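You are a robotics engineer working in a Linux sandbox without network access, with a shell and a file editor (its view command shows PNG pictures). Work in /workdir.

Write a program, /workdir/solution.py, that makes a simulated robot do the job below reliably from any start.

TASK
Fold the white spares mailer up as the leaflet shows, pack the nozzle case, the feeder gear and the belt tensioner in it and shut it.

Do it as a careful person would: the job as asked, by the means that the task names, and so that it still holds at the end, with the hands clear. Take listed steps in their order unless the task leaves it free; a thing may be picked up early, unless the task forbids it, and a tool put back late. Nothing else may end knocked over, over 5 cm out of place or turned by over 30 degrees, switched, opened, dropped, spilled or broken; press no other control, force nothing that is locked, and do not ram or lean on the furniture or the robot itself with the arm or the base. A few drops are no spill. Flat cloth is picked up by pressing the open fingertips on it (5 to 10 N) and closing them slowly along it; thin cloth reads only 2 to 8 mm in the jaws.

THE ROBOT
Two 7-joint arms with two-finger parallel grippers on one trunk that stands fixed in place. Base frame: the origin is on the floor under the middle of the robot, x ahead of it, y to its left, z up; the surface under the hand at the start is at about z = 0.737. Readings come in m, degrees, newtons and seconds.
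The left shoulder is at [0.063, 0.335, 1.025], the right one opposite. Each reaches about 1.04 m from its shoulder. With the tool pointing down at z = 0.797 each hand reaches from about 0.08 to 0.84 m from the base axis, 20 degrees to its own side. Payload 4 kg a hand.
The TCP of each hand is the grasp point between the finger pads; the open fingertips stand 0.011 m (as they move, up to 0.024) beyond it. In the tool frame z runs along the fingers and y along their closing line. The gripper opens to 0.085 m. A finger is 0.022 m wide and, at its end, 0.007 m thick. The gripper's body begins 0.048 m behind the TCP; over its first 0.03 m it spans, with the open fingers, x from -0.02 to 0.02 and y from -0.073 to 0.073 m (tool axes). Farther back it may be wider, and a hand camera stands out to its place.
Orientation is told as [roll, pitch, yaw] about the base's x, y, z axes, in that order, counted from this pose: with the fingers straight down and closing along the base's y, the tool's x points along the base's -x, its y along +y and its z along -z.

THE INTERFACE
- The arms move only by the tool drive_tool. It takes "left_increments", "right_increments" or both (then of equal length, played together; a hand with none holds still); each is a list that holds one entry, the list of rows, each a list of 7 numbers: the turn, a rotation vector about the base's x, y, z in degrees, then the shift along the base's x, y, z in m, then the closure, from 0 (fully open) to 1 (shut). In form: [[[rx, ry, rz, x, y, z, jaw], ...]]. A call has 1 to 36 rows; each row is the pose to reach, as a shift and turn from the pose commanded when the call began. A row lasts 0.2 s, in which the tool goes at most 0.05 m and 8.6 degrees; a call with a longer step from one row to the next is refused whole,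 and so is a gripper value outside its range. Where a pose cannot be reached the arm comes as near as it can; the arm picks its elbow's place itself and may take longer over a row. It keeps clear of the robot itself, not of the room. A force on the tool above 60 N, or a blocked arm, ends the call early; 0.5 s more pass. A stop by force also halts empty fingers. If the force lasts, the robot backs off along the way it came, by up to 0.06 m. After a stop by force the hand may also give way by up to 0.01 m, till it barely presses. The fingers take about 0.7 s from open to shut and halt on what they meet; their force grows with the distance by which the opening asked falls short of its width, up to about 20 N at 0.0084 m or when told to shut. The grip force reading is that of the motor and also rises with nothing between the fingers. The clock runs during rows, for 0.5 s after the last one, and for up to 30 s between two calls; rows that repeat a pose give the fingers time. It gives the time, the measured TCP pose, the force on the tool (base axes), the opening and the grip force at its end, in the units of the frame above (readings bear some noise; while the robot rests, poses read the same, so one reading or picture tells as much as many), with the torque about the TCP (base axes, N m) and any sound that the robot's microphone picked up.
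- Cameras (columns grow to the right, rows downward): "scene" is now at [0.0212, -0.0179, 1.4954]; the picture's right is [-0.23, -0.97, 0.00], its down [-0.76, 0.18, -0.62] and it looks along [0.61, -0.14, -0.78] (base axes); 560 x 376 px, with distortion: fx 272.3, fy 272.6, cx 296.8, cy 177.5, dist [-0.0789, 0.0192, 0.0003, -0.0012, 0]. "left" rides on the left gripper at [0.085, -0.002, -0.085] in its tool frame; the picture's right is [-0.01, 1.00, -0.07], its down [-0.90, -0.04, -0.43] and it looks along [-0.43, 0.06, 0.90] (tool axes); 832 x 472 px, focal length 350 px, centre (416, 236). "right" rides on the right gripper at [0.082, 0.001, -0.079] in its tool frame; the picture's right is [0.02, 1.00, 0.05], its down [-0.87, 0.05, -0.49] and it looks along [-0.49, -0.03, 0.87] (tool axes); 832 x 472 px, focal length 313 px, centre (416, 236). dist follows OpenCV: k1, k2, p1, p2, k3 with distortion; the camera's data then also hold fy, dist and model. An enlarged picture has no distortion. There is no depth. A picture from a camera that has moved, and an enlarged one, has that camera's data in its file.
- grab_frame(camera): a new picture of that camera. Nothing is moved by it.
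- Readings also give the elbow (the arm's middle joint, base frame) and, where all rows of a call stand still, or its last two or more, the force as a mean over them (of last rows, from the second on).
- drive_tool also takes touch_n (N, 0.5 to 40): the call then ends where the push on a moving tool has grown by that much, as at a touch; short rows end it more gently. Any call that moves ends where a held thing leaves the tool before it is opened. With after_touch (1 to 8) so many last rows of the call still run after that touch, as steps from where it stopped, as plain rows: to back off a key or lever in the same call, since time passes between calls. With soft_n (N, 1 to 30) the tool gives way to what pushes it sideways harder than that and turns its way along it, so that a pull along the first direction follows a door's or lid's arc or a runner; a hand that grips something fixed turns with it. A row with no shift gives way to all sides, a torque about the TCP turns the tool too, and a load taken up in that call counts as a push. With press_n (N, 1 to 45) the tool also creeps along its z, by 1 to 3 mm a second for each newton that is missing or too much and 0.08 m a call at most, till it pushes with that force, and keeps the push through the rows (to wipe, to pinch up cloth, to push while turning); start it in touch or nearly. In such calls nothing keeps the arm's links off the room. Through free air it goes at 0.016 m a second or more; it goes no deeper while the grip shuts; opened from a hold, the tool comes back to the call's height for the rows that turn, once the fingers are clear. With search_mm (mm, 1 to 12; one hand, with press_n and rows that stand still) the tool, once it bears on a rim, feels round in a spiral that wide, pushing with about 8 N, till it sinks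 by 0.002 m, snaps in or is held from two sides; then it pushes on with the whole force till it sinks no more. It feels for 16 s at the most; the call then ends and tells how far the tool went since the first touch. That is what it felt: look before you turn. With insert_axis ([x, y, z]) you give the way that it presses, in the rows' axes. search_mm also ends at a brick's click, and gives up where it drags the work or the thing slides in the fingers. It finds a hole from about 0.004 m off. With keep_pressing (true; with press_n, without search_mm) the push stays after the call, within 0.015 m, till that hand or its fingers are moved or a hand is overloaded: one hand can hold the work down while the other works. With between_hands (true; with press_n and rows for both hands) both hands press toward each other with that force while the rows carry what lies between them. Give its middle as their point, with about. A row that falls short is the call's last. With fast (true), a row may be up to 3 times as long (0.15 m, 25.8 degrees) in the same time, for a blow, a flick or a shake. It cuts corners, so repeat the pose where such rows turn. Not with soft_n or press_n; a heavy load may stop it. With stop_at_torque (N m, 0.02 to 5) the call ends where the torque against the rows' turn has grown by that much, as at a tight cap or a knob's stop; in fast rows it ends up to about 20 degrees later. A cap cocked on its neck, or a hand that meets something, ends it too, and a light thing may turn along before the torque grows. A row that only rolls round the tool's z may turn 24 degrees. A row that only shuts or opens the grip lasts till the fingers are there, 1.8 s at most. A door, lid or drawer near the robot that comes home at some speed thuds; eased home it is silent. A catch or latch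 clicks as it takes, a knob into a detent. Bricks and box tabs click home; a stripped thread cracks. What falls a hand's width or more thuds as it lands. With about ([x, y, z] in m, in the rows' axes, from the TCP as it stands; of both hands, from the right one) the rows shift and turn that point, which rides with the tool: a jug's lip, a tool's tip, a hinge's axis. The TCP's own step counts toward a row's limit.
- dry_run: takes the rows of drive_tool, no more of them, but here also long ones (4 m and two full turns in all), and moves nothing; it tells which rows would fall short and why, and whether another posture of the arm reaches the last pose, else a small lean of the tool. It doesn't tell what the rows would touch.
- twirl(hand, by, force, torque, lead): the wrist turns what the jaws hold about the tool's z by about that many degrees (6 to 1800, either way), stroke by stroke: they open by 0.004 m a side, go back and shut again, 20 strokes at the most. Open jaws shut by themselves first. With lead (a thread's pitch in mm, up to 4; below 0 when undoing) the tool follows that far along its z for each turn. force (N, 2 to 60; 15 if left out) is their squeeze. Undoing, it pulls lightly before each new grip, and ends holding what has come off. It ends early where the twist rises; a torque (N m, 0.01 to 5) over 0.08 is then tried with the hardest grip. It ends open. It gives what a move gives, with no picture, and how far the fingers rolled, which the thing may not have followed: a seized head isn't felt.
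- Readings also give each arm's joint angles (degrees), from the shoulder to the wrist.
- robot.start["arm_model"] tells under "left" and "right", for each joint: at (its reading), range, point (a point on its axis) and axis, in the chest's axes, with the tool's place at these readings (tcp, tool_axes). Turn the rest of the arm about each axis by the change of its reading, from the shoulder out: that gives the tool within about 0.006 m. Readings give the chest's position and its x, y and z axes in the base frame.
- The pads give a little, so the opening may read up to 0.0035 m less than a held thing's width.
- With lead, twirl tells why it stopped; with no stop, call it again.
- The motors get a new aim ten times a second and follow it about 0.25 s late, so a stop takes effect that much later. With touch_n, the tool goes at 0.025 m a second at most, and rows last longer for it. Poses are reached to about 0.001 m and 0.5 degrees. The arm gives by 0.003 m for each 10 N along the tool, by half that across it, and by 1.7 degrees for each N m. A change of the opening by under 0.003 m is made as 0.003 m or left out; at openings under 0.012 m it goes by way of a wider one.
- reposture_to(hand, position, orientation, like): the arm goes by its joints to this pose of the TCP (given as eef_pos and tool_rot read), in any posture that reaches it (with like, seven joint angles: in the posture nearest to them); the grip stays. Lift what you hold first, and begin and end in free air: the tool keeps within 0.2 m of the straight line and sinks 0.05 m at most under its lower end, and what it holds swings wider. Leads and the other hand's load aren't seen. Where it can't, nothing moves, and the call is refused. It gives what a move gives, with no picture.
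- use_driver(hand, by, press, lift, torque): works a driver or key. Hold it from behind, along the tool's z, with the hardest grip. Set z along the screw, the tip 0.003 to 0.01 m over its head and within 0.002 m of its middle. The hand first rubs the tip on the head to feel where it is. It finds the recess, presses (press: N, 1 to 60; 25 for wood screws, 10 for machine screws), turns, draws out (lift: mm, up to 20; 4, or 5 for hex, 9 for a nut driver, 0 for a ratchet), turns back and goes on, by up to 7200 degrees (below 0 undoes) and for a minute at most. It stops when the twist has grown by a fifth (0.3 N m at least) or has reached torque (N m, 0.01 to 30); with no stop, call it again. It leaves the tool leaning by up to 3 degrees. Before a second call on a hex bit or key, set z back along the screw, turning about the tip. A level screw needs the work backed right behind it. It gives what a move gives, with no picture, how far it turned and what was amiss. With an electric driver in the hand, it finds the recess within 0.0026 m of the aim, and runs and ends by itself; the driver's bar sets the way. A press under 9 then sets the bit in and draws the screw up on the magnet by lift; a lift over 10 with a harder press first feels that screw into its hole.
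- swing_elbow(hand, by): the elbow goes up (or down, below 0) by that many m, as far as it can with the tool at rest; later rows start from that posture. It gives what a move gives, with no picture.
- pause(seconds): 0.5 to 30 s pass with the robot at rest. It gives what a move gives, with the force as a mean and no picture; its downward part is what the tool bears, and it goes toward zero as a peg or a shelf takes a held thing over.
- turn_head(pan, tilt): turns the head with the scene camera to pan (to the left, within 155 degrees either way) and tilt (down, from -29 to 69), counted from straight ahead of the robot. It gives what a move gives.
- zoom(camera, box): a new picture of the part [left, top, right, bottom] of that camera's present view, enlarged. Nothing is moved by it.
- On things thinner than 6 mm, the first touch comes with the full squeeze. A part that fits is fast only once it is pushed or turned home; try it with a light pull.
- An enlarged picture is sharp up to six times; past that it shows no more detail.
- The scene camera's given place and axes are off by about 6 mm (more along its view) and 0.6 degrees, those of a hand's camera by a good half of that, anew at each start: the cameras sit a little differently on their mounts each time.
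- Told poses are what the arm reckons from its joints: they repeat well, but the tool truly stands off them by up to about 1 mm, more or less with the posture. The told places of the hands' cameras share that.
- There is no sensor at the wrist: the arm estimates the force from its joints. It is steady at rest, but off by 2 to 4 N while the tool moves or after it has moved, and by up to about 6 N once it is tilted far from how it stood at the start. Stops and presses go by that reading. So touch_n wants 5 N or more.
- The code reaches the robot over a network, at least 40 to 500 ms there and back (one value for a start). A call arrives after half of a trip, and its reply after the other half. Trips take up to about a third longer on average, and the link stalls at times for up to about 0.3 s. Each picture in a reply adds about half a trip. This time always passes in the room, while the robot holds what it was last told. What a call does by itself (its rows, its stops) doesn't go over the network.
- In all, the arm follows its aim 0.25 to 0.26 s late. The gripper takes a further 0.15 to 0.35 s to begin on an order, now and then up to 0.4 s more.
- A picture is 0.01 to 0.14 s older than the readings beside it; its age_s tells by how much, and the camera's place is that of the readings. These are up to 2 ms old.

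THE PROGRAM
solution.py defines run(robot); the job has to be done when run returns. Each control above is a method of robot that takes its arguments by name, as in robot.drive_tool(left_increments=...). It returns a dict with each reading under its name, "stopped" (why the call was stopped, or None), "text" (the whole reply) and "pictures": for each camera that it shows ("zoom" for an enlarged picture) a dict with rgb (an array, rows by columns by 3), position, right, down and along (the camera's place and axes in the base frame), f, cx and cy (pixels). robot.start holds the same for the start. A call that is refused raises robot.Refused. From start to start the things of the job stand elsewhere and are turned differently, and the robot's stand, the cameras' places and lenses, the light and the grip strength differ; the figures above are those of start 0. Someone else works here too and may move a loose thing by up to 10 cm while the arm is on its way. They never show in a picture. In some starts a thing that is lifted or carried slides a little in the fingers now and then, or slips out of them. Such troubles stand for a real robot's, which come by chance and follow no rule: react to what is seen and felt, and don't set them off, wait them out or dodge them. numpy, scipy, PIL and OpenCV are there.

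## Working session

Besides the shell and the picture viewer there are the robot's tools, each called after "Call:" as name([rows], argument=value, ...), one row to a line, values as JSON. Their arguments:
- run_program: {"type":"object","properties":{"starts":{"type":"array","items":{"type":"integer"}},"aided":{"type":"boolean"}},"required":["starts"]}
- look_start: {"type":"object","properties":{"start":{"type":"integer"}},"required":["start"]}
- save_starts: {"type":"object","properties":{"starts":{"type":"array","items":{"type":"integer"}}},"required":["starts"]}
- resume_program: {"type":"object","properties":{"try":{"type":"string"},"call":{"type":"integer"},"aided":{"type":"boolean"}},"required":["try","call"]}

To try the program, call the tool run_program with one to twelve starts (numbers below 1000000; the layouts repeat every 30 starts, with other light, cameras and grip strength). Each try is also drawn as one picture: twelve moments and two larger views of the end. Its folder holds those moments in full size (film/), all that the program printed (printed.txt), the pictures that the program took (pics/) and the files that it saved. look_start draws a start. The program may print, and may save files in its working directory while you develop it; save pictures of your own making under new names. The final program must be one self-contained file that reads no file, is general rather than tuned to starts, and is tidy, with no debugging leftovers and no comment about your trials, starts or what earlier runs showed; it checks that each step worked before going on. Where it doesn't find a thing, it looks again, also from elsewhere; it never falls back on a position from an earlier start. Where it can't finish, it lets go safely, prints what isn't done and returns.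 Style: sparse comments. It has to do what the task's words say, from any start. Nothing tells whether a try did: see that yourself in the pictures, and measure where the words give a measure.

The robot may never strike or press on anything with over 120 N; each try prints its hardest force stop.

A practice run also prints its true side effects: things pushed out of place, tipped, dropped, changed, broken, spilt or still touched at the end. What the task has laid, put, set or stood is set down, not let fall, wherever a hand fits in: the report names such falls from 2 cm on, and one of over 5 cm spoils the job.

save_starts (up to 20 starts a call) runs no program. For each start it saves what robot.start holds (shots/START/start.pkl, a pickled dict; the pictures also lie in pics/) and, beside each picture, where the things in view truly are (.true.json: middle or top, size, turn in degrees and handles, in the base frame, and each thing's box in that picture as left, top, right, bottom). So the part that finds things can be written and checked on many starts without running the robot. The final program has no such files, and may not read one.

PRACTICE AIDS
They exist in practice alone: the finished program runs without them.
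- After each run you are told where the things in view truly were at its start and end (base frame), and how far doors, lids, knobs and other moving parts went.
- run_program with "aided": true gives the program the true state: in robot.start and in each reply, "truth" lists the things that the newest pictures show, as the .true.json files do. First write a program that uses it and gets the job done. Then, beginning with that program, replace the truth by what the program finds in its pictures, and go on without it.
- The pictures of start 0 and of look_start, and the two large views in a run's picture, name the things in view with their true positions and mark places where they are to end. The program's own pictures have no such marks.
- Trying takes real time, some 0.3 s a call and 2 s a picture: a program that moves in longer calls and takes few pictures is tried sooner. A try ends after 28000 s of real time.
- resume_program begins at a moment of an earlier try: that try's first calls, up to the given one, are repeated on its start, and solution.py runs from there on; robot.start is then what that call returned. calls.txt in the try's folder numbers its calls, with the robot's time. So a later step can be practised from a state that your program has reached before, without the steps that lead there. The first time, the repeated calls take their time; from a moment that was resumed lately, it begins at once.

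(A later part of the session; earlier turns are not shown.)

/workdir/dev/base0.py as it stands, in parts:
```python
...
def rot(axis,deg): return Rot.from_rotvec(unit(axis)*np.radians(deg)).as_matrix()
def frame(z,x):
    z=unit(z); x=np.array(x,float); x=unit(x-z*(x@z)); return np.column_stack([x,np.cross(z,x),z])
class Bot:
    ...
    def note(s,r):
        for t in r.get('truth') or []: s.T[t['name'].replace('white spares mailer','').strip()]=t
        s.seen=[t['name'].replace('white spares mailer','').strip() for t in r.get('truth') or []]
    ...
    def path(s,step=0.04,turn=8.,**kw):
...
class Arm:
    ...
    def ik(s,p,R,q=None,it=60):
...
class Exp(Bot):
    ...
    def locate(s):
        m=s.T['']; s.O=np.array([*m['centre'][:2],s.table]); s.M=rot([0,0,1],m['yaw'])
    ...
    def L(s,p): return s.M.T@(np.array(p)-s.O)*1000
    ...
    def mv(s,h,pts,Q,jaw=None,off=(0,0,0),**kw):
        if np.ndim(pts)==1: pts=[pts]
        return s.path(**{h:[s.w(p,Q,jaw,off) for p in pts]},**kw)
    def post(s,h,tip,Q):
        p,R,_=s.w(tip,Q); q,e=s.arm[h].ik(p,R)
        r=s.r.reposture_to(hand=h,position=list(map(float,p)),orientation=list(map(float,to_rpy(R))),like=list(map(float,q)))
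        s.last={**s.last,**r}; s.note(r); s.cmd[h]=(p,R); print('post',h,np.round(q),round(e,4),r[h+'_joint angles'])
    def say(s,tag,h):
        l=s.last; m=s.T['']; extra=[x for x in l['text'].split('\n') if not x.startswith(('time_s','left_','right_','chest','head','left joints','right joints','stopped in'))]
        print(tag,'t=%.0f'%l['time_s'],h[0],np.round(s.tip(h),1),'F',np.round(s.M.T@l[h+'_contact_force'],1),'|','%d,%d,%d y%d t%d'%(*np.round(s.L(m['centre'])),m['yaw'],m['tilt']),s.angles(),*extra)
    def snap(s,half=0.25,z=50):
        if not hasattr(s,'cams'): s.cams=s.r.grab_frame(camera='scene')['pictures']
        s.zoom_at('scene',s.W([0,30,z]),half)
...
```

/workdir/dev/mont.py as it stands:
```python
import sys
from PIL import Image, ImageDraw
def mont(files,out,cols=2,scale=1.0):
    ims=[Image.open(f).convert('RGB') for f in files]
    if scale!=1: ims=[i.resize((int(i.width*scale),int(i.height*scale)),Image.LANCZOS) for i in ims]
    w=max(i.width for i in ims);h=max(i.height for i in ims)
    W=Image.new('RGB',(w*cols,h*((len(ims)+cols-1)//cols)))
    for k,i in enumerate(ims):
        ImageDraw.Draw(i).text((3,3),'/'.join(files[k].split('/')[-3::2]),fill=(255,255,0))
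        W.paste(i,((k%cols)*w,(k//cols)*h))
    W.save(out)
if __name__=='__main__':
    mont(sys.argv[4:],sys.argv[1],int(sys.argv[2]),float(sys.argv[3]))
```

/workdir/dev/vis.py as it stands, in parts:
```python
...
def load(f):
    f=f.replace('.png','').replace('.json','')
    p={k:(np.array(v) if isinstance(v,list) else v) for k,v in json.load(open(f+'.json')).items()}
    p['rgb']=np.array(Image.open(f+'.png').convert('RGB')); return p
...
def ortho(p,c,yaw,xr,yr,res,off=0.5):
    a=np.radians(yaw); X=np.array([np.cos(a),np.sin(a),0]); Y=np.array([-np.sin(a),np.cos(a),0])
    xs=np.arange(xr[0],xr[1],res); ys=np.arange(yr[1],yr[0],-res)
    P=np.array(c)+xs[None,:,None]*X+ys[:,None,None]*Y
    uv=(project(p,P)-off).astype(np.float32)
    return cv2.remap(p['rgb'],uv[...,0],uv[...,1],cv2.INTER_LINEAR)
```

View /workdir/start0/pics/000_scene.png

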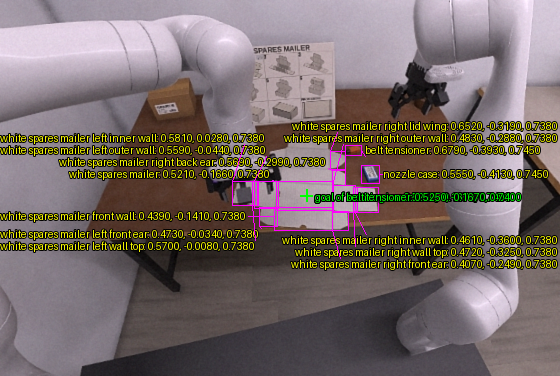

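```bash
cd /workdir && python3 -c "
import json
for cam in ['scene','left']:
    d=json.load(open('shots/25/pics/000_%s.true.json'%cam))
    print(type(d))
    for t in (d if isinstance(d,list) else d.get('things',d)): print(t)
"; cat dev/e11.py; cat dev/last.sh; cat dev/vis.py; ls runs/003_start1/pics
```

```text
<class 'dict'>
{'name': 'white spares mailer', 'centre': [0.526, 0.091, 0.748], 'size': [0.186, 0.103, 0.003], 'yaw': -91.0, 'tilt': 0, 'foot_top_z': [0.746, 0.749], 'box': [247, 142, 320, 186]}
{'name': 'nozzle case', 'centre': [0.496, -0.236, 0.755], 'size': [0.063, 0.041, 0.017], 'yaw': 129.0, 'tilt': 0, 'foot_top_z': [0.746, 0.763], 'box': [388, 183, 417, 206]}
{'name': 'white spares mailer inside', 'top': [0.53, 0.091, 0.749], 'size': [0.142, 0.076], 'yaw': -91.0}
{'name': 'feeder gear', 'centre': [0.718, -0.269, 0.754], 'size': [0.042, 0.042, 0.016], 'yaw': 144.0, 'tilt': 0, 'foot_top_z': [0.746, 0.762], 'box': [407, 127, 422, 141]}
{'name': 'belt tensioner', 'centre': [0.628, 0.45, 0.755], 'size': [0.065, 0.028, 0.016], 'yaw': 125.0, 'tilt': 0, 'foot_top_z': [0.746, 0.763], 'box': [165, 106, 187, 120]}
{'name': 'white spares mailer right inner wall', 'centre': [0.522, -0.112, 0.748], 'handles': [[0.521, -0.138, 0.748]], 'moves': 'turns', 'axis': [-1.0, 0.02, 0.0], 'pivot': [0.522, -0.078, 0.748], 'now': -0.0, 'shut_open': [90.0, 0.0], 'box': [342, 162, 371, 196]}
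{'name': 'white spares mailer right wall top', 'centre': [0.522, -0.075, 0.748], 'moves': 'turns', 'axis': [-1.0, 0.02, 0.0], 'pivot': [0.522, -0.071, 0.748], 'now': -0.0, 'shut_open': [90.0, 0.0], 'box': [340, 161, 347, 192]}
{'name': 'white spares mailer left wall top', 'centre': [0.53, 0.257, 0.748], 'moves': 'turns', 'axis': [1.0, -0.02, 0.0], 'pivot': [0.529, 0.253, 0.748], 'now': -0.0, 'shut_open': [90.0, 0.0], 'box': [221, 138, 233, 166]}
{'name': 'white spares mailer left outer wall', 'centre': [0.529, 0.219, 0.748], 'moves': 'turns', 'axis': [1.0, -0.02, 0.0], 'pivot': [0.528, 0.184, 0.748], 'now': -0.0, 'shut_open': [90.0, 0.0], 'box': [222, 137, 256, 172]}
{'name': 'white spares mailer left inner wall', 'centre': [0.53, 0.294, 0.748], 'handles': [[0.531, 0.32, 0.748]], 'moves': 'turns', 'axis': [1.0, -0.02, 0.0], 'pivot': [0.53, 0.26, 0.748], 'now': -0.0, 'shut_open': [90.0, 0.0], 'box': [198, 134, 231, 165]}
{'name': 'white spares mailer right outer wall', 'centre': [0.523, -0.037, 0.748], 'moves': 'turns', 'axis': [-1.0, 0.02, 0.0], 'pivot': [0.524, -0.002, 0.748], 'now': -0.0, 'shut_open': [90.0, 0.0], 'box': [314, 155, 345, 192]}
{'name': 'white spares mailer left front ear', 'centre': [0.444, 0.205, 0.748], 'handles': [[0.448, 0.222, 0.748]], 'moves': 'turns', 'axis': [1.0, -0.02, 0.0], 'pivot': [0.441, 0.183, 0.748], 'now': -0.0, 'shut_open': [90.0, 0.0], 'box': [225, 169, 247, 193]}
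{'name': 'white spares mailer left back ear', 'centre': [0.613, 0.202, 0.748], 'handles': [[0.609, 0.218, 0.748]], 'moves': 'turns', 'axis': [1.0, -0.02, 0.0], 'pivot': [0.615, 0.179, 0.748], 'now': 0.0, 'shut_open': [90.0, 0.0], 'box': [242, 124, 264, 142]}
{'name': 'white spares mailer right front ear', 'centre': [0.439, -0.02, 0.748], 'handles': [[0.442, -0.037, 0.748]], 'moves': 'turns', 'axis': [-1.0, 0.02, 0.0], 'pivot': [0.437, 0.003, 0.748], 'now': -0.0, 'shut_open': [90.0, 0.0], 'box': [308, 186, 330, 209]}
{'name': 'white spares mailer right back ear', 'centre': [0.608, -0.024, 0.748], 'handles': [[0.604, -0.04, 0.748]], 'moves': 'turns', 'axis': [-1.0, 0.02, 0.0], 'pivot': [0.611, -0.001, 0.748], 'now': 0.0, 'shut_open': [90.0, 0.0], 'box': [319, 138, 338, 158]}
{'name': 'white spares mailer front wall', 'centre': [0.44, 0.093, 0.748], 'moves': 'turns', 'axis': [0.02, 1.0, 0.0], 'pivot': [0.474, 0.092, 0.748], 'now': -0.0, 'shut_open': [90.0, 0.0], 'box': [240, 171, 313, 208]}
<class 'dict'>
{'name': 'white spares mailer', 'centre': [0.526, 0.091, 0.748], 'size': [0.186, 0.103, 0.003], 'yaw': -91.0, 'tilt': 0, 'foot_top_z': [0.746, 0.749], 'box': [153, 91, 346, 188]}
{'name': 'nozzle case', 'centre': [0.496, -0.236, 0.755], 'size': [0.063, 0.041, 0.017], 'yaw': 129.0, 'tilt': 0, 'foot_top_z': [0.746, 0.763]}
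{'name': 'white spares mailer inside', 'top': [0.53, 0.091, 0.749], 'size': [0.142, 0.076], 'yaw': -91.0}
{'name': 'feeder gear', 'centre': [0.718, -0.269, 0.754], 'size': [0.042, 0.042, 0.016], 'yaw': 144.0, 'tilt': 0, 'foot_top_z': [0.746, 0.762], 'box': [0, 275, 44, 306]}
{'name': 'belt tensioner', 'centre': [0.628, 0.45, 0.755], 'size': [0.065, 0.028, 0.016], 'yaw': 125.0, 'tilt': 0, 'foot_top_z': [0.746, 0.763], 'box': [528, 202, 583, 242]}
{'name': 'white spares mailer right inner wall', 'centre': [0.522, -0.112, 0.748], 'handles': [[0.521, -0.138, 0.748]], 'moves': 'turns', 'axis': [-1.0, 0.02, 0.0], 'pivot': [0.522, -0.078, 0.748], 'now': -0.0, 'shut_open': [90.0, 0.0], 'box': [8, 93, 118, 184]}
{'name': 'white spares mailer right wall top', 'centre': [0.522, -0.075, 0.748], 'moves': 'turns', 'axis': [-1.0, 0.02, 0.0], 'pivot': [0.522, -0.071, 0.748], 'now': -0.0, 'shut_open': [90.0, 0.0], 'box': [77, 93, 124, 184]}
{'name': 'white spares mailer left wall top', 'centre': [0.53, 0.257, 0.748], 'moves': 'turns', 'axis': [1.0, -0.02, 0.0], 'pivot': [0.529, 0.253, 0.748], 'now': -0.0, 'shut_open': [90.0, 0.0], 'box': [403, 99, 410, 185]}
{'name': 'white spares mailer left outer wall', 'centre': [0.529, 0.219, 0.748], 'moves': 'turns', 'axis': [1.0, -0.02, 0.0], 'pivot': [0.528, 0.184, 0.748], 'now': -0.0, 'shut_open': [90.0, 0.0], 'box': [338, 93, 405, 189]}
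{'name': 'white spares mailer left inner wall', 'centre': [0.53, 0.294, 0.748], 'handles': [[0.531, 0.32, 0.748]], 'moves': 'turns', 'axis': [1.0, -0.02, 0.0], 'pivot': [0.53, 0.26, 0.748], 'now': -0.0, 'shut_open': [90.0, 0.0], 'box': [409, 99, 472, 185]}
{'name': 'white spares mailer right outer wall', 'centre': [0.523, -0.037, 0.748], 'moves': 'turns', 'axis': [-1.0, 0.02, 0.0], 'pivot': [0.524, -0.002, 0.748], 'now': -0.0, 'shut_open': [90.0, 0.0], 'box': [81, 89, 187, 188]}
{'name': 'white spares mailer left front ear', 'centre': [0.444, 0.205, 0.748], 'handles': [[0.448, 0.222, 0.748]], 'moves': 'turns', 'axis': [1.0, -0.02, 0.0], 'pivot': [0.441, 0.183, 0.748], 'now': -0.0, 'shut_open': [90.0, 0.0], 'box': [327, 18, 380, 92]}
{'name': 'white spares mailer left back ear', 'centre': [0.613, 0.202, 0.748], 'handles': [[0.609, 0.218, 0.748]], 'moves': 'turns', 'axis': [1.0, -0.02, 0.0], 'pivot': [0.615, 0.179, 0.748], 'now': 0.0, 'shut_open': [90.0, 0.0], 'box': [344, 189, 384, 235]}
{'name': 'white spares mailer right front ear', 'centre': [0.439, -0.02, 0.748], 'handles': [[0.442, -0.037, 0.748]], 'moves': 'turns', 'axis': [-1.0, 0.02, 0.0], 'pivot': [0.437, 0.003, 0.748], 'now': -0.0, 'shut_open': [90.0, 0.0], 'box': [83, 13, 155, 88]}
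{'name': 'white spares mailer right back ear', 'centre': [0.608, -0.024, 0.748], 'handles': [[0.604, -0.04, 0.748]], 'moves': 'turns', 'axis': [-1.0, 0.02, 0.0], 'pivot': [0.611, -0.001, 0.748], 'now': 0.0, 'shut_open': [90.0, 0.0], 'box': [150, 189, 206, 236]}
{'name': 'white spares mailer front wall', 'centre': [0.44, 0.093, 0.748], 'moves': 'turns', 'axis': [0.02, 1.0, 0.0], 'pivot': [0.474, 0.092, 0.748], 'now': -0.0, 'shut_open': [90.0, 0.0], 'box': [128, 10, 335, 95]}
def run(robot):
    print([k for k in robot.start])
    b=Exp(robot,0.7463)
    def P(a,r=55): t=np.radians(a); return [50,-51.5-r*np.cos(t)-5*np.sin(t),1.5+r*np.sin(t)-4*np.cos(t)]
    def W(x): return b.w(P(x),b.ori(180,np.interp(x,[90,180],[50,25]),-90))
    b.say('start','right')
    a0=20
    for a,dw in ((105,0),(105,0),(105,0),(105,5),(105,30),(105,30),(135,0),(135,30),(135,30)):
        b.path(right=[W(x) for x in np.linspace(a0,a,12)[1:]])
        if dw: r=robot.pause(seconds=dw); b.last={**b.last,**r}; b.note(r)
        b.say('to %d dwell %d'%(a,dw),'right')
        a0=max(a-90,20)
        b.path(right=[W(x) for x in np.linspace(a,a0,12)[1:]]); b.say('  back %d'%a0,'right')
    for k in range(2):
        r=robot.pause(seconds=30); b.last={**b.last,**r}; b.note(r); b.say('wait','right')
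    for a in (70,80,85,90,95,100,110,120):
        b.path(right=[W(a)]*4); b.say('load','right')
    print('.'*1800)
#!/bin/bash
# print the newest run's log and make a montage of its pictures
d=$(ls -d /workdir/runs/* | sort -V | tail -1); echo $d; date
grep -v '^\.\.\.\.' $d/printed.txt | cut -c1-${W:-260}
f=$(ls $d/pics/*.png | grep -v '/000_'); [ -n "$f" ] && python3 /workdir/dev/mont.py /workdir/dev/m.png ${1:-3} ${2:-1} $f
true
import json,numpy as np,cv2
from PIL import Image
def load(f):
    f=f.replace('.png','').replace('.json','')
    p={k:(np.array(v) if isinstance(v,list) else v) for k,v in json.load(open(f+'.json')).items()}
    p['rgb']=np.array(Image.open(f+'.png').convert('RGB')); return p
def project(p,P):
    d=np.asarray(P,float)-p['position']; z=d@p['along']; x=d@p['right']/z; y=d@p['down']/z
    if p.get('dist') is not None:
        k1,k2,p1,p2,k3=p['dist']; r=x*x+y*y; g=1+r*(k1+r*(k2+r*k3))
        x,y=x*g+2*p1*x*y+p2*(r+2*x*x),y*g+p1*(r+2*y*y)+2*p2*x*y
    return np.stack([p['cx']+p['f']*x,p['cy']+p.get('fy',p['f'])*y],-1)
def ortho(p,c,yaw,xr,yr,res,off=0.5):
    a=np.radians(yaw); X=np.array([np.cos(a),np.sin(a),0]); Y=np.array([-np.sin(a),np.cos(a),0])
    xs=np.arange(xr[0],xr[1],res); ys=np.arange(yr[1],yr[0],-res)
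    P=np.array(c)+xs[None,:,None]*X+ys[:,None,None]*Y
    uv=(project(p,P)-off).astype(np.float32)
    return cv2.remap(p['rgb'],uv[...,0],uv[...,1],cv2.INTER_LINEAR)
000_left.json
000_left.png
000_right.json
000_right.png
000_scene.json
000_scene.png
001_zoom.json
001_zoom.png
002_zoom.json
002_zoom.png
003_zoom.json
003_zoom.png
004_zoom.json
004_zoom.png
005_zoom.json
005_zoom.png
006_zoom.json
006_zoom.png
007_zoom.json
007_zoom.png
008_zoom.json
008_zoom.png
```

```bash
cd /workdir && cat runs/016_start25/printed.txt | cut -c1-250 | head -60; cat dev/e10.py
```

```text
['stopped', 'text', 'time_s', 'left_eef_pos', 'left_tool_rot', 'left_contact_force', 'left_mean force', 'left_moment', 'left_width', 'left_grasp_force', 'left_joint angles', 'left_elbow', 'right_eef_pos', 'right_tool_rot', 'right_contact_force', 'rig
start t=39 r [  50.1 -105.1   16.5] F [ 0.9 -0.2 -1.2] | 0,0,2 y-91 t0 fw=44 low=1 row=1
to 105 dwell 0 t=42 r [ 49.9 -42.6  56.5] F [ 0.6 -3.9 -0.2] | 0,0,2 y-91 t0 fw=103 low=1 row=1
  back 20 t=45 r [  49.8 -105.4   16.7] F [ 0.9  0.8 -1.3] | 0,0,2 y-91 t0 fw=51 low=1 row=1
to 105 dwell 0 t=48 r [ 50.  -42.9  56.3] F [-1.2 -3.2  0.4] | 0,0,2 y-91 t0 fw=103 low=1 row=1
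  back 20 t=52 r [  49.7 -105.    16.5] F [0.5 0.9 0.5] | 0,0,2 y-91 t0 fw=54 low=1 row=1
to 105 dwell 0 t=55 r [ 50.  -43.1  56.3] F [ 0.8 -2.4 -2.3] | 0,0,2 y-91 t0 fw=103 low=1 row=1
  back 20 t=58 r [  49.7 -105.5   17. ] F [ 0.8  0.8 -1.5] | 0,0,2 y-91 t0 fw=56 low=1 row=1
to 105 dwell 5 t=67 r [ 50.1 -42.9  55.5] F [ 1.7 -3.  -2.6] | 0,0,2 y-91 t0 fw=103 low=1 row=1
  back 20 t=70 r [  50.  -104.9   17.2] F [ 0.2  1.5 -0.3] | 0,0,2 y-91 t0 fw=60 low=1 row=1
to 105 dwell 30 t=105 r [ 50.3 -42.6  56. ] F [ 2.2 -2.9  0.5] | 0,0,2 y-91 t0 fw=103 low=1 row=1
  back 20 t=108 r [  50.3 -105.    16.7] F [-0.5  0.8 -2.1] | 0,0,2 y-91 t0 fw=60 low=1 row=1
to 105 dwell 30 t=142 r [ 49.9 -42.6  56. ] F [ 3.2 -1.3  0.2] | 0,0,2 y-91 t0 fw=103 low=1 row=1
  back 20 t=145 r [  49.5 -105.1   16.3] F [ 0.8  1.  -2. ] | 0,0,2 y-91 t0 fw=60 low=1 row=1
to 135 dwell 0 t=148 r [ 49.6 -16.6  44.7] F [ 1.  -2.6  1. ] | 0,0,2 y-91 t0 fw=131
  back 45 t=152 r [ 49.9 -94.   37.8] F [ 0.2  1.2 -0.6] | 0,0,2 y-91 t0 fw=68
to 135 dwell 30 t=186 r [ 49.7 -16.6  43.8] F [ 0.1 -2.2  0.9] | 0,0,2 y-91 t0 fw=131
  back 45 t=189 r [ 50.5 -94.2  37.3] F [-0.1  1.3 -1.4] | 0,0,2 y-91 t0 fw=78
to 135 dwell 30 t=223 r [ 50.2 -16.6  43.9] F [ 0.7 -2.2 -0.7] | 0,0,2 y-91 t0 fw=131
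  back 45 t=226 r [ 49.9 -93.9  37.7] F [ 0.  0. -2.] | 0,0,2 y-91 t0 fw=78
wait t=257 r [ 50.1 -94.1  38. ] F [ 0.3 -0.1 -1.8] | 1,0,2 y-91 t0 fw=78
wait t=288 r [ 50.1 -94.1  38. ] F [ 0.3  0.  -1.9] | 1,0,2 y-91 t0 fw=78
load t=290 r [ 50.3 -75.3  52. ] F [-0.6  0.7 -1. ] | 1,0,2 y-91 t0 fw=78
load t=292 r [ 50.2 -65.9  55.5] F [-0.3  0.5 -1.5] | 1,0,2 y-91 t0 fw=81
load t=294 r [ 50.2 -61.3  56. ] F [ 0.1  0.1 -0.9] | 1,0,2 y-91 t0 fw=85
load t=296 r [ 50.2 -56.7  57.2] F [ 1.   0.3 -1. ] | 1,0,2 y-91 t0 fw=90
load t=297 r [ 49.9 -52.   57.3] F [ 1.4 -0.5 -0.5] | 1,0,2 y-91 t0 fw=94
load t=299 r [ 49.2 -47.3  57. ] F [ 1.2 -1.3 -1.4] | 1,0,2 y-91 t0 fw=98
load t=301 r [ 50.2 -38.2  55.1] F [ 0.6 -0.4 -1.7] | 1,0,2 y-91 t0 fw=108
load t=303 r [ 50.1 -29.   51.5] F [ 0.5 -1.8 -3.4] | 1,0,2 y-91 t0 fw=117
..........................................................................................................................................................................................................................................................
def run(robot):
    b=Exp(robot,0.7463)
    QL=b.ori(90,30,90); QR=b.ori(135,0,-90)
    b.post('right',[150,-100,100],QR);b.post('left',[30,25,100],QL); 
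    b.mv('left',[[30,25,14],[30,25,-6]],QL,0.,off=(0,0,-13),step=0.01); b.hold('left'); b.say('hold','left')
    Q=b.ori(180,50,-90)
    b.mv('right',[[50,-150,30],[50,-140,-25],[50,-120,-25]],Q,1.)
    b.note(robot.grab_frame(camera='right'))
    def P(a,r=55): t=np.radians(a); return [50,-51.5-r*np.cos(t)-5*np.sin(t),1.5+r*np.sin(t)-4*np.cos(t)]
    b.mv('right',[[50,-118,5],P(30)],Q,step=0.005)
    a0=30
    def W(x): return b.w(P(x),b.ori(180,np.interp(x,[90,180],[50,25]),-90))
    for a in (90,105,120,135,150,160,170,178):
        b.locate()
        b.path(right=[W(x) for x in np.linspace(a0,a,12)[1:]]+[W(a)]*3); b.say('to %d'%a,'right')
        a0=max(a-90,20)
        b.path(right=[W(x) for x in np.linspace(a,a0,12)[1:]]+[W(a0)]*3); b.say('  back %d'%a0,'right')
    b.hold('right',30); b.say(' 6s','right')
    r=robot.pause(seconds=30); b.note(r); b.say('36s','right')
    print('.'*1800)
```

```bash
cd /workdir && python3 dev/mont.py dev/m.png 3 1 runs/003_start1/pics/00[1-6]_zoom.png; python3 -c "
from PIL import Image; print(Image.open('/workdir/dev/m.png').size)"
```

```text
(1680, 750)
```

View /workdir/dev/m.png

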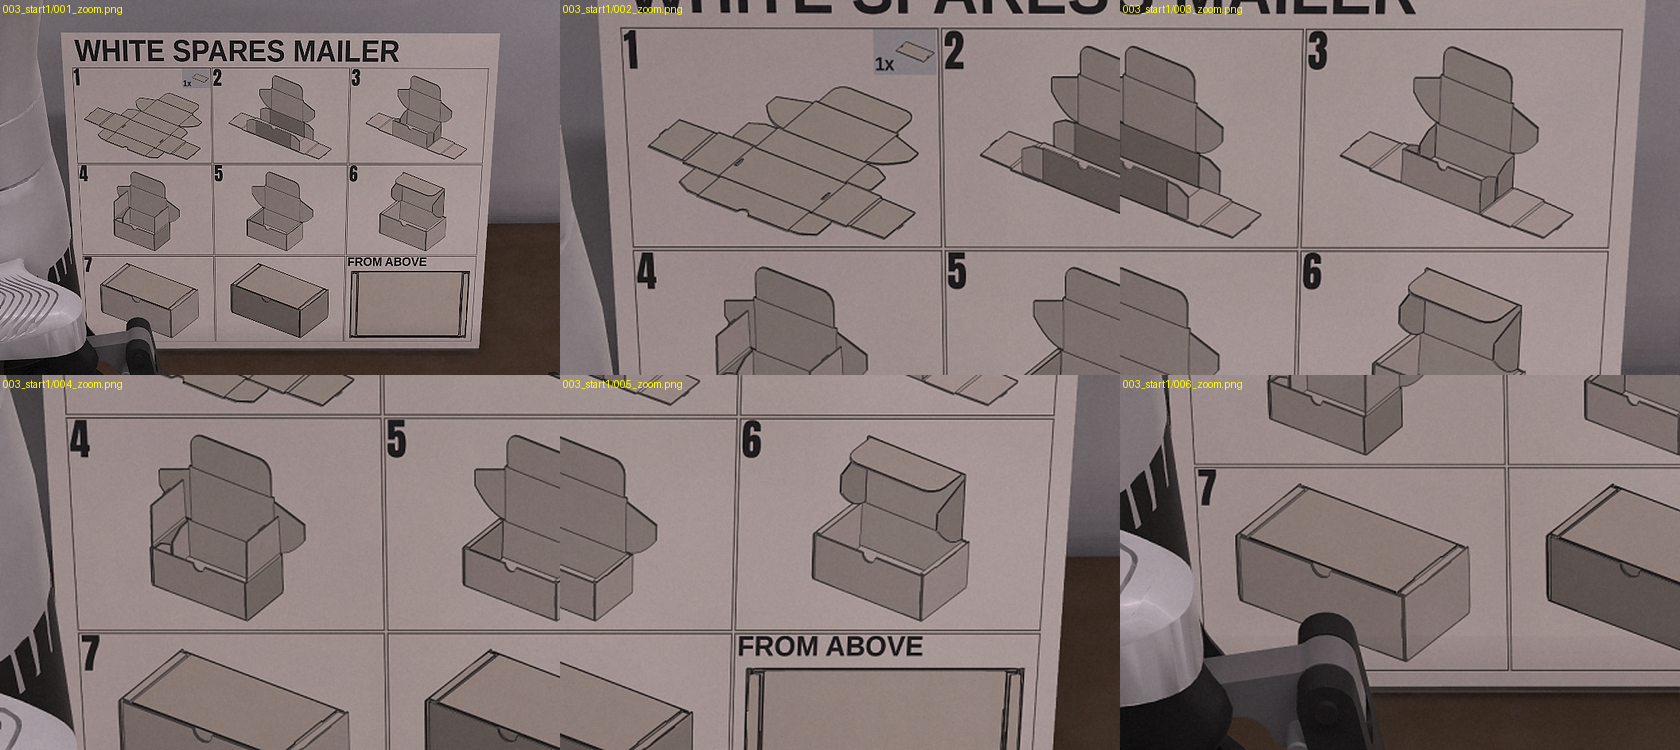

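```bash
cd /workdir && cat > dev/tables.py <<'E'
import sys; sys.path.insert(0,'dev')
from vis import *
ims=[]
for s in range(30):
    p=load(f'shots/{s}/pics/000_scene'); d=json.load(open(f'shots/{s}/pics/000_scene.true.json')); T={}
    for c in('scene','left','right'):
        for t in json.load(open(f'shots/{s}/pics/000_{c}.true.json'))['things']: T[t['name']]=t
    z=T['white spares mailer']['foot_top_z'][0] if 'white spares mailer' in T else .74
    im=ortho(p,[0,0,z],-90,(-.8,.8),(.2,1.3),.005).copy()
    f=lambda x,y:(int((.8-y)/.005),int((1.3-x)/.005))
    cv2.rectangle(im,f(.56-.052,.237),f(.56+.052,-.237),(0,255,0),1); cv2.rectangle(im,f(.56-.12,.136),f(.56+.28,-.136),(0,255,0),1)
    for n in('nozzle case','feeder gear','belt tensioner'):
        if n in T: cv2.circle(im,f(*T[n]['centre'][:2]),7,(255,255,0),1)
    cv2.putText(im,str(s),(3,15),0,.5,(255,255,0),1); ims.append(im)
Image.fromarray(np.vstack([np.hstack(ims[i:i+5]) for i in range(0,30,5)])).save('dev/m.png')
E
python3 dev/tables.py; grep -h -E "to 1[3-7]|back|6s" runs/015_start25/printed.txt | cut -c1-170; grep -h -E "arc|edge|rel|after" runs/009_start25/printed.txt runs/010_start25/printed.txt | cut -c1-150 | head -30
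```

```text
  back 20 t=39 r [  50.1 -105.1   16.3] F [ 0.9 -0.2 -1.2] | 0,0,2 y-91 t0 fw=44 low=1 row=1
  back 20 t=46 r [  49.9 -105.6   16.9] F [ 2.7  1.5 -0.1] | 0,0,2 y-91 t0 fw=53 low=1 row=1
  back 30 t=54 r [  50.2 -102.1   25.9] F [ 1.  -0.5 -0.4] | 0,0,2 y-91 t0 fw=61 low=1 row=1
to 135 t=58 r [ 50.2 -16.8  44.1] F [ 0.4 -2.7 -0.4] | 0,0,2 y-91 t0 fw=132
  back 45 t=62 r [ 50.3 -93.9  37.5] F [ 1.4  0.3 -1.2] | 0,0,2 y-91 t0 fw=70
to 150 t=65 r [49.7 -9.1 35.5] F [ 1.8 -6.6  3.7] | 0,0,2 y-91 t0 fw=143 lfe=-16 rfe=-16
  back 60 t=69 r [ 50.3 -83.5  47.1] F [-0.   2.8 -1.1] | 0,0,2 y-91 t0 fw=77 lfe=-3 rfe=-3
to 160 t=73 r [49.8 -5.3 30.4] F [  5.  -10.3  10.8] | 0,0,2 y-91 t0 fw=149 lfe=-33 rfe=-33
  back 70 t=77 r [ 50.6 -74.9  52.4] F [-0.1 -0.3 -0.7] | 0,0,2 y-91 t0 fw=83 lfe=-16 rfe=-16
to 170 t=81 r [49.9 -0.3 21.8] F [ 3.9 -6.6  9.3] | 0,0,2 y-91 t0 fw=160 lfe=-71 rfe=-71
  back 80 t=84 r [ 50.2 -66.1  55.4] F [ 1.6  0.1 -1.7] | 0,0,2 y-91 t0 fw=89 lfe=-34 rfe=-34
to 178 t=88 r [49.5  0.3 19.7] F [  7.2 -10.8  20.2] | 0,0,2 y-91 t0 fw=162 lfe=-78 rfe=-78
  back 88 t=92 r [ 50.1 -58.3  56.3] F [-0.2  0.3 -2.7] | 0,0,2 y-91 t0 fw=93 lfe=-40 rfe=-40
 6s t=99 r [ 50.1 -58.3  56.4] F [-0.2  0.4 -2.6] | 0,0,2 y-91 t0 fw=93 lfe=-40 rfe=-40
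36s t=99 r [ 50.1 -58.3  56.4] F [-0.2  0.4 -2.6] | 0,0,2 y-91 t0 fw=93 lfe=-40 rfe=-40
 edge t=29 r [190.5  27.6  -0.7] F [ 6.6  1.7 -0.7] | 1,0,2 y-91 t0 
 arc 5 t=31 r [189.6  27.7  10.6] F [ 5.8  0.4 -1.3] | 1,0,2 y-91 t0 riw=4 rwt=4
 arc 10 t=32 r [187.5  27.8  22.5] F [ 6.   0.2 -0.4] | 1,0,2 y-91 t0 riw=7 row=3 rwt=7
 arc 20 t=35 r [179.9  27.8  45.6] F [ 3.3  0.4 -0.6] | 1,0,2 y-91 t0 riw=10 row=9 rwt=11
 arc 30 t=37 r [168.4  27.8  68. ] F [ 1.7  0.4 -0.8] | 1,0,2 y-91 t0 riw=0 row=1
 arc 45 t=40 r [145.8  27.6  97.2] F [ 0.6  0.4 -1.6] | 1,0,2 y-91 t0 riw=0 row=1
 edge t=31 r [ 70.3 -74.2   6.5] F [ 1.6 -3.5  0.1] | 0,1,2 y-91 t0 
 arc 10 t=33 r [ 70.1 -70.8  18.1] F [ 1.3 -0.4 -0.2] | 0,1,2 y-91 t0 fw=1
 arc 20 t=34 r [ 69.9 -67.8  28.7] F [ 0.8  0.9 -1.5] | 0,1,2 y-91 t0 fw=1
 arc 30 t=36 r [ 70.1 -63.3  39.1] F [ 0.8  0.4 -1.2] | 0,1,2 y-91 t0 fw=0
```

View /workdir/dev/m.png

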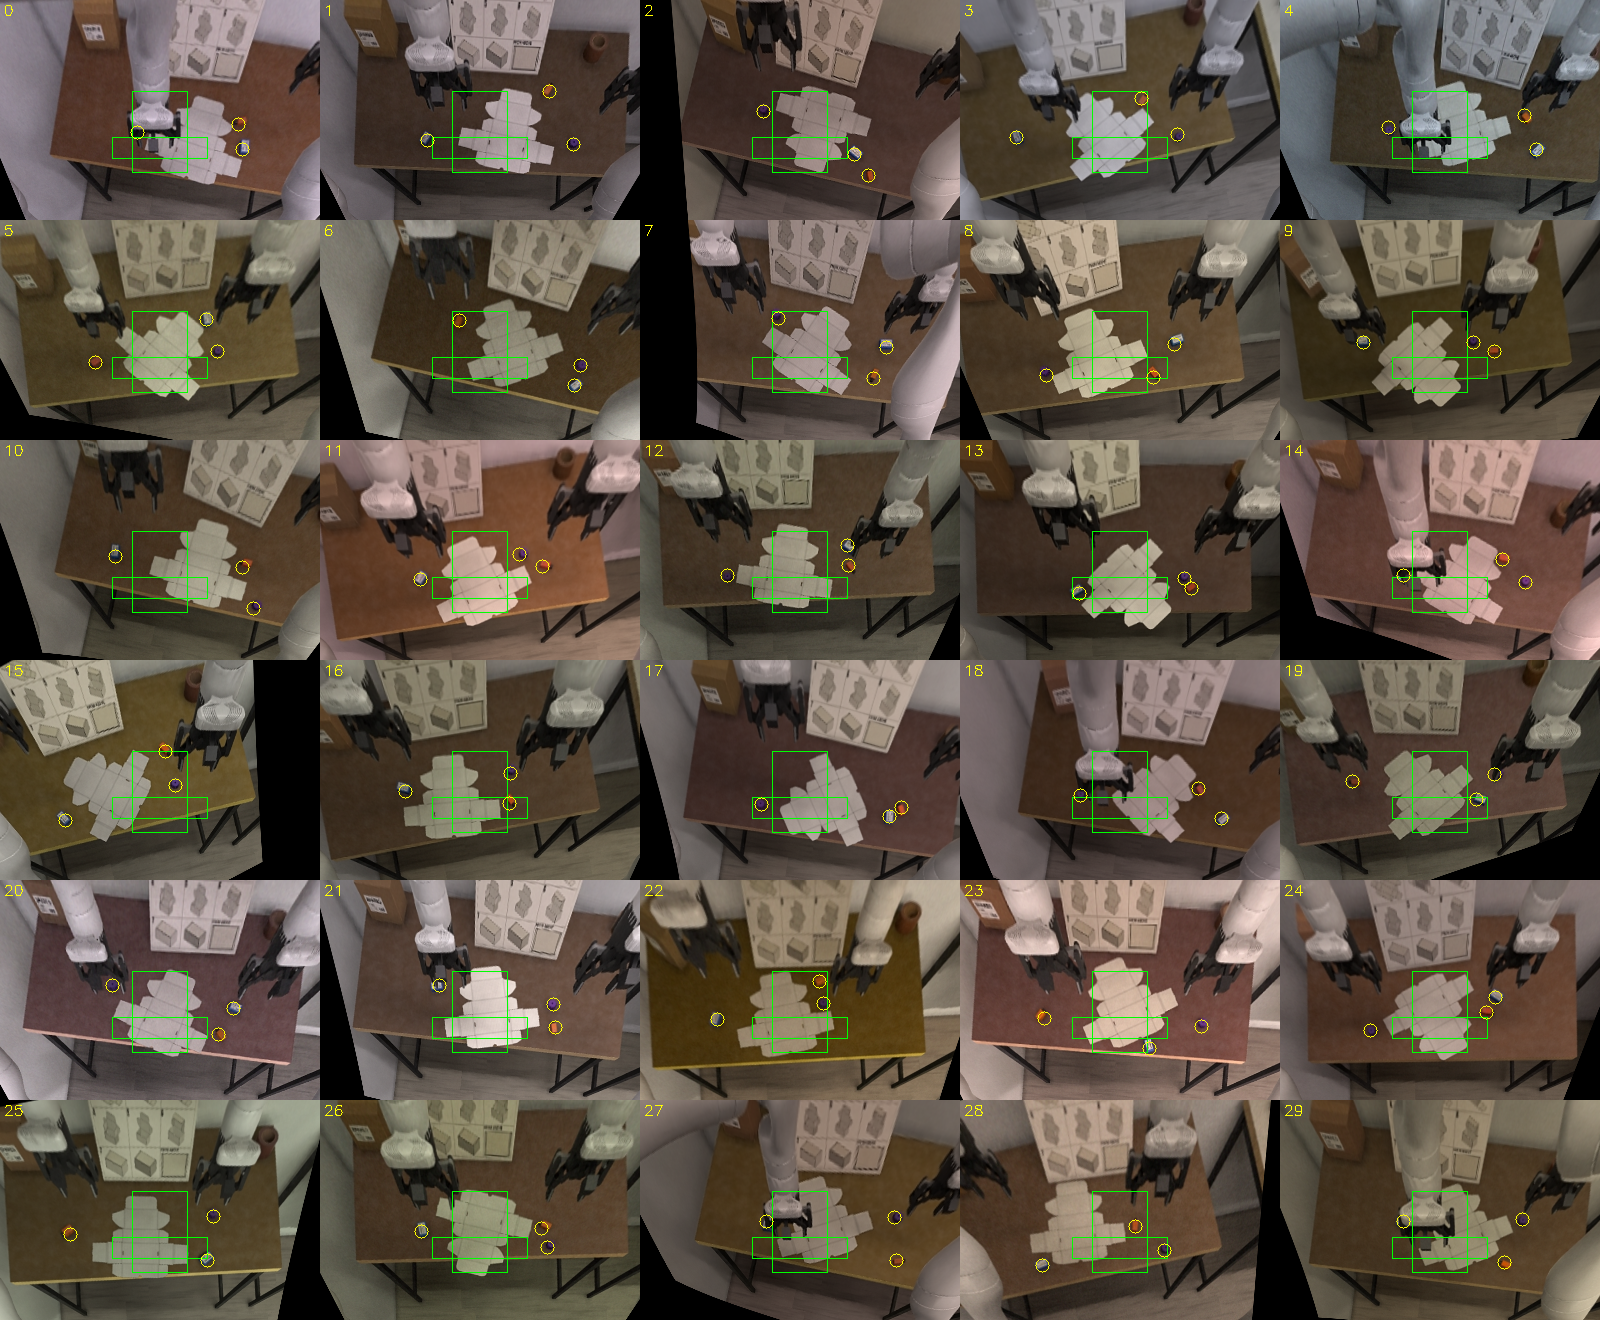

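```bash
cd /workdir
cat > dev/geo.py <<'E'
import numpy as np,pickle,sys,cv2
sys.path.insert(0,'/workdir/dev')
from base0 import *
from scipy.spatial import ConvexHull
def rect(x0,x1,y0,y1): return [(x0,y0),(x1,y0),(x1,y1),(x0,y1)]
PAN={'base':(None,None,None,rect(-93,93,-51.5,51.5)),
 'fw':('base',(0,-51.5),(0,-1),rect(-90,90,-119.5,-51.5)),
 'bw':('base',(0,51.5),(0,1),rect(-90,90,51.5,120.5)),
 'lid':('bw',(0,120.5),(0,1),rect(-82.3,82.3,120.5,219)),
 'tuck':('lid',(0,219),(0,1),[(-77,219),(77,219),(77,260),(71,275),(55,281.5),(-55,281.5),(-71,275),(-77,260)])}
for n,s in(('l',-1),('r',1)):
    m=lambda P,t=1:[(s*x,t*y) for x,y in P]
    E=[(90,54.5),(132,54.5),(136,58.5),(136,101.5),(112,116),(90,117.5)]
    PAN[n+'fe']=('fw',(s*90,0),(s,0),m(E,-1)); PAN[n+'be']=('bw',(s*90,0),(s,0),m(E))
    PAN[n+'ow']=('base',(s*93,0),(s,0),m(rect(93,162,-52.5,52.5))); PAN[n+'wt']=(n+'ow',(s*162,0),(s,0),m(rect(162,169,-50,50)))
    PAN[n+'iw']=(n+'wt',(s*169,0),(s,0),m([(169,-48.6),(234.4,-45.5),(237.5,-9),(237.5,9),(234.4,45.5),(169,48.6)]))
    PAN[n+'lw']=('lid',(s*82.3,0),(s,0),m([(82.3,123),(110,137),(130,157),(141,178),(141,191.5),(82.3,212.5)]))
def poses(A):
    T={}
    for n,(p,piv,o,_) in PAN.items():
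        if p is None: T[n]=(np.eye(3),np.array([0,0,1.5])); continue
        R=rot(np.cross([*o,0],[0,0,1]),A.get(n,0)); c=np.array([*piv,0.]); Rp,tp=T[p]; T[n]=(Rp@R,tp+Rp@(c-R@c))
    return T
def on(A,n,x,y,z=0): R,t=poses(A)[n]; return t+R@np.array([x,y,z],float)
def samples(P,d=4):
    P=np.array(P,np.float32); g=np.mgrid[P[:,0].min():P[:,0].max():d*1.5,P[:,1].min():P[:,1].max():d*1.5].reshape(2,-1).T
    S=[p for p in g if cv2.pointPolygonTest(P,(float(p[0]),float(p[1])),False)>0]
    for a,b in zip(P,np.roll(P,-1,0)): S+=list(np.linspace(a,b,int(np.linalg.norm(a-b)/d)+2))
    return np.c_[S,np.zeros(len(S))]
SMP={n:samples(v[3]) for n,v in PAN.items()}
def tipz(w): return 24-56.89+np.sqrt(57.15**2-(w/2-5.48)**2)
_c={}
def grip(w):
    w=round(w)
    if w in _c: return _c[w]
    t=tipz(w); h=w/2; f=w/85; G={}
    ex=lambda L,s:np.array([(sx*x,s*y,z) for x,y,z in L for sx in(-1,1)],float)
    for n,s in(('+',1),('-',-1)):
        G['fing'+n]=ex([(11,h,t),(11,h+5,t),(11,h+12.5,t-7),(11,h+12.5,t-37),(11,h,t-38)],s)
        G['foll'+n]=ex([(11,h+7,t-7),(11,h+12.5,t-7),(14,h+30,t-46),(14,h+7,t-52)],s)
        G['link'+n]=ex([(14,h+30,t-44),(18,h+7,t-46),(14,62+13*f,-60+24*f),(14,62+8*f,-92),(19,8,-82)],s)
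    G['body']=ex([(20,38,-48),(20,42,-82),(37,42,-98)],1); G['body']=np.r_[G['body'],G['body']*[1,-1,1]]
    a=np.linspace(0,6.283,13)[:-1]; cyl=lambda r,z0,z1:np.array([(r*np.cos(u),r*np.sin(u),z) for u in a for z in(z0,z1)])
    box=lambda x0,x1,y,z0,z1:np.array([(x,v,z) for x in(x0,x1) for v in(-y,y) for z in(z0,z1)],float)
    G['cyl']=cyl(39,-95,-140); G['wrist']=cyl(46,-140,-350)
    G['box']=box(-54,-30,20,-83,-120); G['cam']=box(63,100,22,-76,-118); G['vis']=box(0,78,46,-115,-170)
    out={}
    for n,P in G.items():
        H=ConvexHull(P); pts=[P]
        for sx in H.simplices:
            for i in range(3): a_,b_=P[sx[i]],P[sx[i-1]]; pts.append(np.linspace(a_,b_,int(np.linalg.norm(a_-b_)/14)+2))
        out[n]=(P,np.unique(np.round(H.equations,4),axis=0),np.unique(np.round(np.vstack(pts)),axis=0))
    _c[w]=out; return out
def ori(cam,lean=0,toward=0):
    a=np.radians(toward); c=np.radians(cam)
    return rot([-np.sin(a),np.cos(a),0],lean)@frame([0,0,-1],[np.cos(c),np.sin(c),0])
def tcp(tip,Q,w): return np.array(tip,float)-Q[:,2]*tipz(w)
def clear(A,tip,Q,w,skip=()):
    "sorted list of (distance, part, panel)"
    T=poses(A); p=tcp(tip,Q,w); G=grip(w); out=[]
    for n,(R,t) in T.items():
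        S=(SMP[n]@R.T+t-p)@Q
        for g,(P,E,_) in G.items():
            if n in skip and g[:4] in('fing',): continue
            out.append(((S@E[:,:3].T+E[:,3]).max(1).min()-1.5,g,n))
    for g,(P,E,_) in G.items():
        if not('base' in skip and g[:4]=='fing'): out.append(((P@Q.T+p)[:,2].min(),g,'table'))
    return sorted(out)
def between(a,b):
    best=(999,'','')
    for (t1,Q1,w1),(t2,Q2,w2),sw in((a,b,0),(b,a,1)):
        for g,(_,_,S) in grip(w1).items():
            S=(S@Q1.T+tcp(t1,Q1,w1)-tcp(t2,Q2,w2))@Q2
            for k,(_,E,_) in grip(w2).items():
                d=(S@E[:,:3].T+E[:,3]).max(1).min()
                if d<best[0]: best=(d,*((k,g) if sw else(g,k)))
    return best
ST=pickle.load(open('/workdir/shots/21/start.pkl','rb')); ARM={h:Arm(ST,h) for h in('left','right')}
MC=rot([0,0,1],-90)
def reach(h,tip,Q,w,x=0.53,q=None):
    q,e=ARM[h].ik(np.array([x,0,.74])+MC@tcp(tip,Q,w)/1000,MC@Q,q); return q,e*1000
def report(tag,A,left=None,right=None,skip=(),n=3):
    s=tag
    for h,v in(('left',left),('right',right)):
        if v is None: continue
        q,e=reach(h,*v); c=clear(A,*v,skip); seen=set(); L=[]
        for d,g,p in c:
            if p not in seen: seen.add(p); L.append('%s/%s %.0f'%(g,p,d))
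        s+=' | %s j4 %d j6 %d j7 %d%s: '%(h[0].upper(),q[3],q[5],q[6],' FAIL%.0f'%e if e>1 else '')+', '.join(L[:n])
    if left and right: s+=' | LR %.0f %s/%s'%between(left,right)
    print(s)
def draw(A,hands,views=((0,0),(90,0),(0,90)),sc=0.7,size=(380,300)):
    ims=[]
    for az,el in views:
        V=rot([1,0,0],el)@rot([0,0,1],-az); im=np.full((size[1],size[0],3),255,np.uint8); L=[]
        for n,(R,t) in poses(A).items(): L.append(((np.c_[PAN[n][3],np.zeros(len(PAN[n][3]))]@R.T+t)@V.T,(230,220,180)))
        for (tip,Q,w),c in zip(hands,((120,120,255),(255,120,120))):
            for g,(P,_,_) in grip(w).items(): L.append(((P@Q.T+tcp(tip,Q,w))@V.T,c))
        for P,c in sorted(L,key=lambda v:-v[0][:,1].mean()):
            u=cv2.convexHull(np.c_[size[0]/2+sc*P[:,0],size[1]*(.9 if el<45 else .6)-sc*P[:,2]].astype(np.int32)); cv2.fillConvexPoly(im,u,c); cv2.polylines(im,[u],True,(0,0,0))
        ims.append(im)
    return np.hstack(ims)
E
python3 - <<'E'
import json
for c in ('scene',):
    for t in json.load(open('/workdir/shots/21/pics/000_%s.true.json'%c))['things'][:5]: print(t)
E
cat > dev/e12.py <<'E'
def run(robot):
    b=Exp(robot,0.74)
    b.table=b.T['']['foot_top_z'][0]; b.locate()
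    Q=b.ori(90)
    b.post('right',[330,0,200],b.ori(90)); b.post('left',[0,0,120],Q)
    b.note(robot.grab_frame(camera='left'))
    b.mv('left',[0,0,12],Q,0.,off=(0,0,-13)); b.mv('left',[0,0,-8],Q,0.,off=(0,0,-13),touch_n=6,step=.002); b.say('touch','left')
    z0=b.tip('left')[2]+13; print('z0',z0)
    x=0
    for d,dx in ((2,-20),(4,20),(7,-20),(10,20)):
        b.mv('left',[x,0,z0-d],Q,0.,off=(0,0,-13)); b.say('press %d'%d,'left'); x+=dx
        b.mv('left',[x,0,z0-d],Q,0.,off=(0,0,-13),step=.005); b.say(' drag','left')
    for d,a in ((4,10),(4,0),(8,10),(8,0)):
        b.mv('left',[x,0,z0-d],b.ori(90+a),0.,off=(0,0,-13),turn=3); b.say(' turn %d %d'%(d,a),'left')
    b.snap(); print('.'*1800)
E
cat dev/base0.py dev/e12.py > solution.py
```

```text
{'name': 'white spares mailer', 'centre': [0.596, -0.07, 0.743], 'size': [0.186, 0.103, 0.003], 'yaw': -84.0, 'tilt': 0, 'foot_top_z': [0.742, 0.745], 'box': [220, 156, 290, 201]}
{'name': 'nozzle case', 'centre': [0.775, 0.205, 0.75], 'size': [0.059, 0.038, 0.015], 'yaw': 95.0, 'tilt': 0, 'foot_top_z': [0.742, 0.757], 'box': [148, 146, 169, 161]}
{'name': 'white spares mailer inside', 'top': [0.6, -0.069, 0.745], 'size': [0.142, 0.076], 'yaw': -84.0}
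{'name': 'feeder gear', 'centre': [0.678, -0.369, 0.751], 'size': [0.046, 0.046, 0.017], 'yaw': 49.0, 'tilt': 0, 'foot_top_z': [0.742, 0.759], 'box': [331, 129, 346, 143]}
{'name': 'belt tensioner', 'centre': [0.565, -0.376, 0.75], 'size': [0.057, 0.025, 0.017], 'yaw': 6.0, 'tilt': 0, 'foot_top_z': [0.742, 0.759], 'box': [348, 152, 362, 170]}
```

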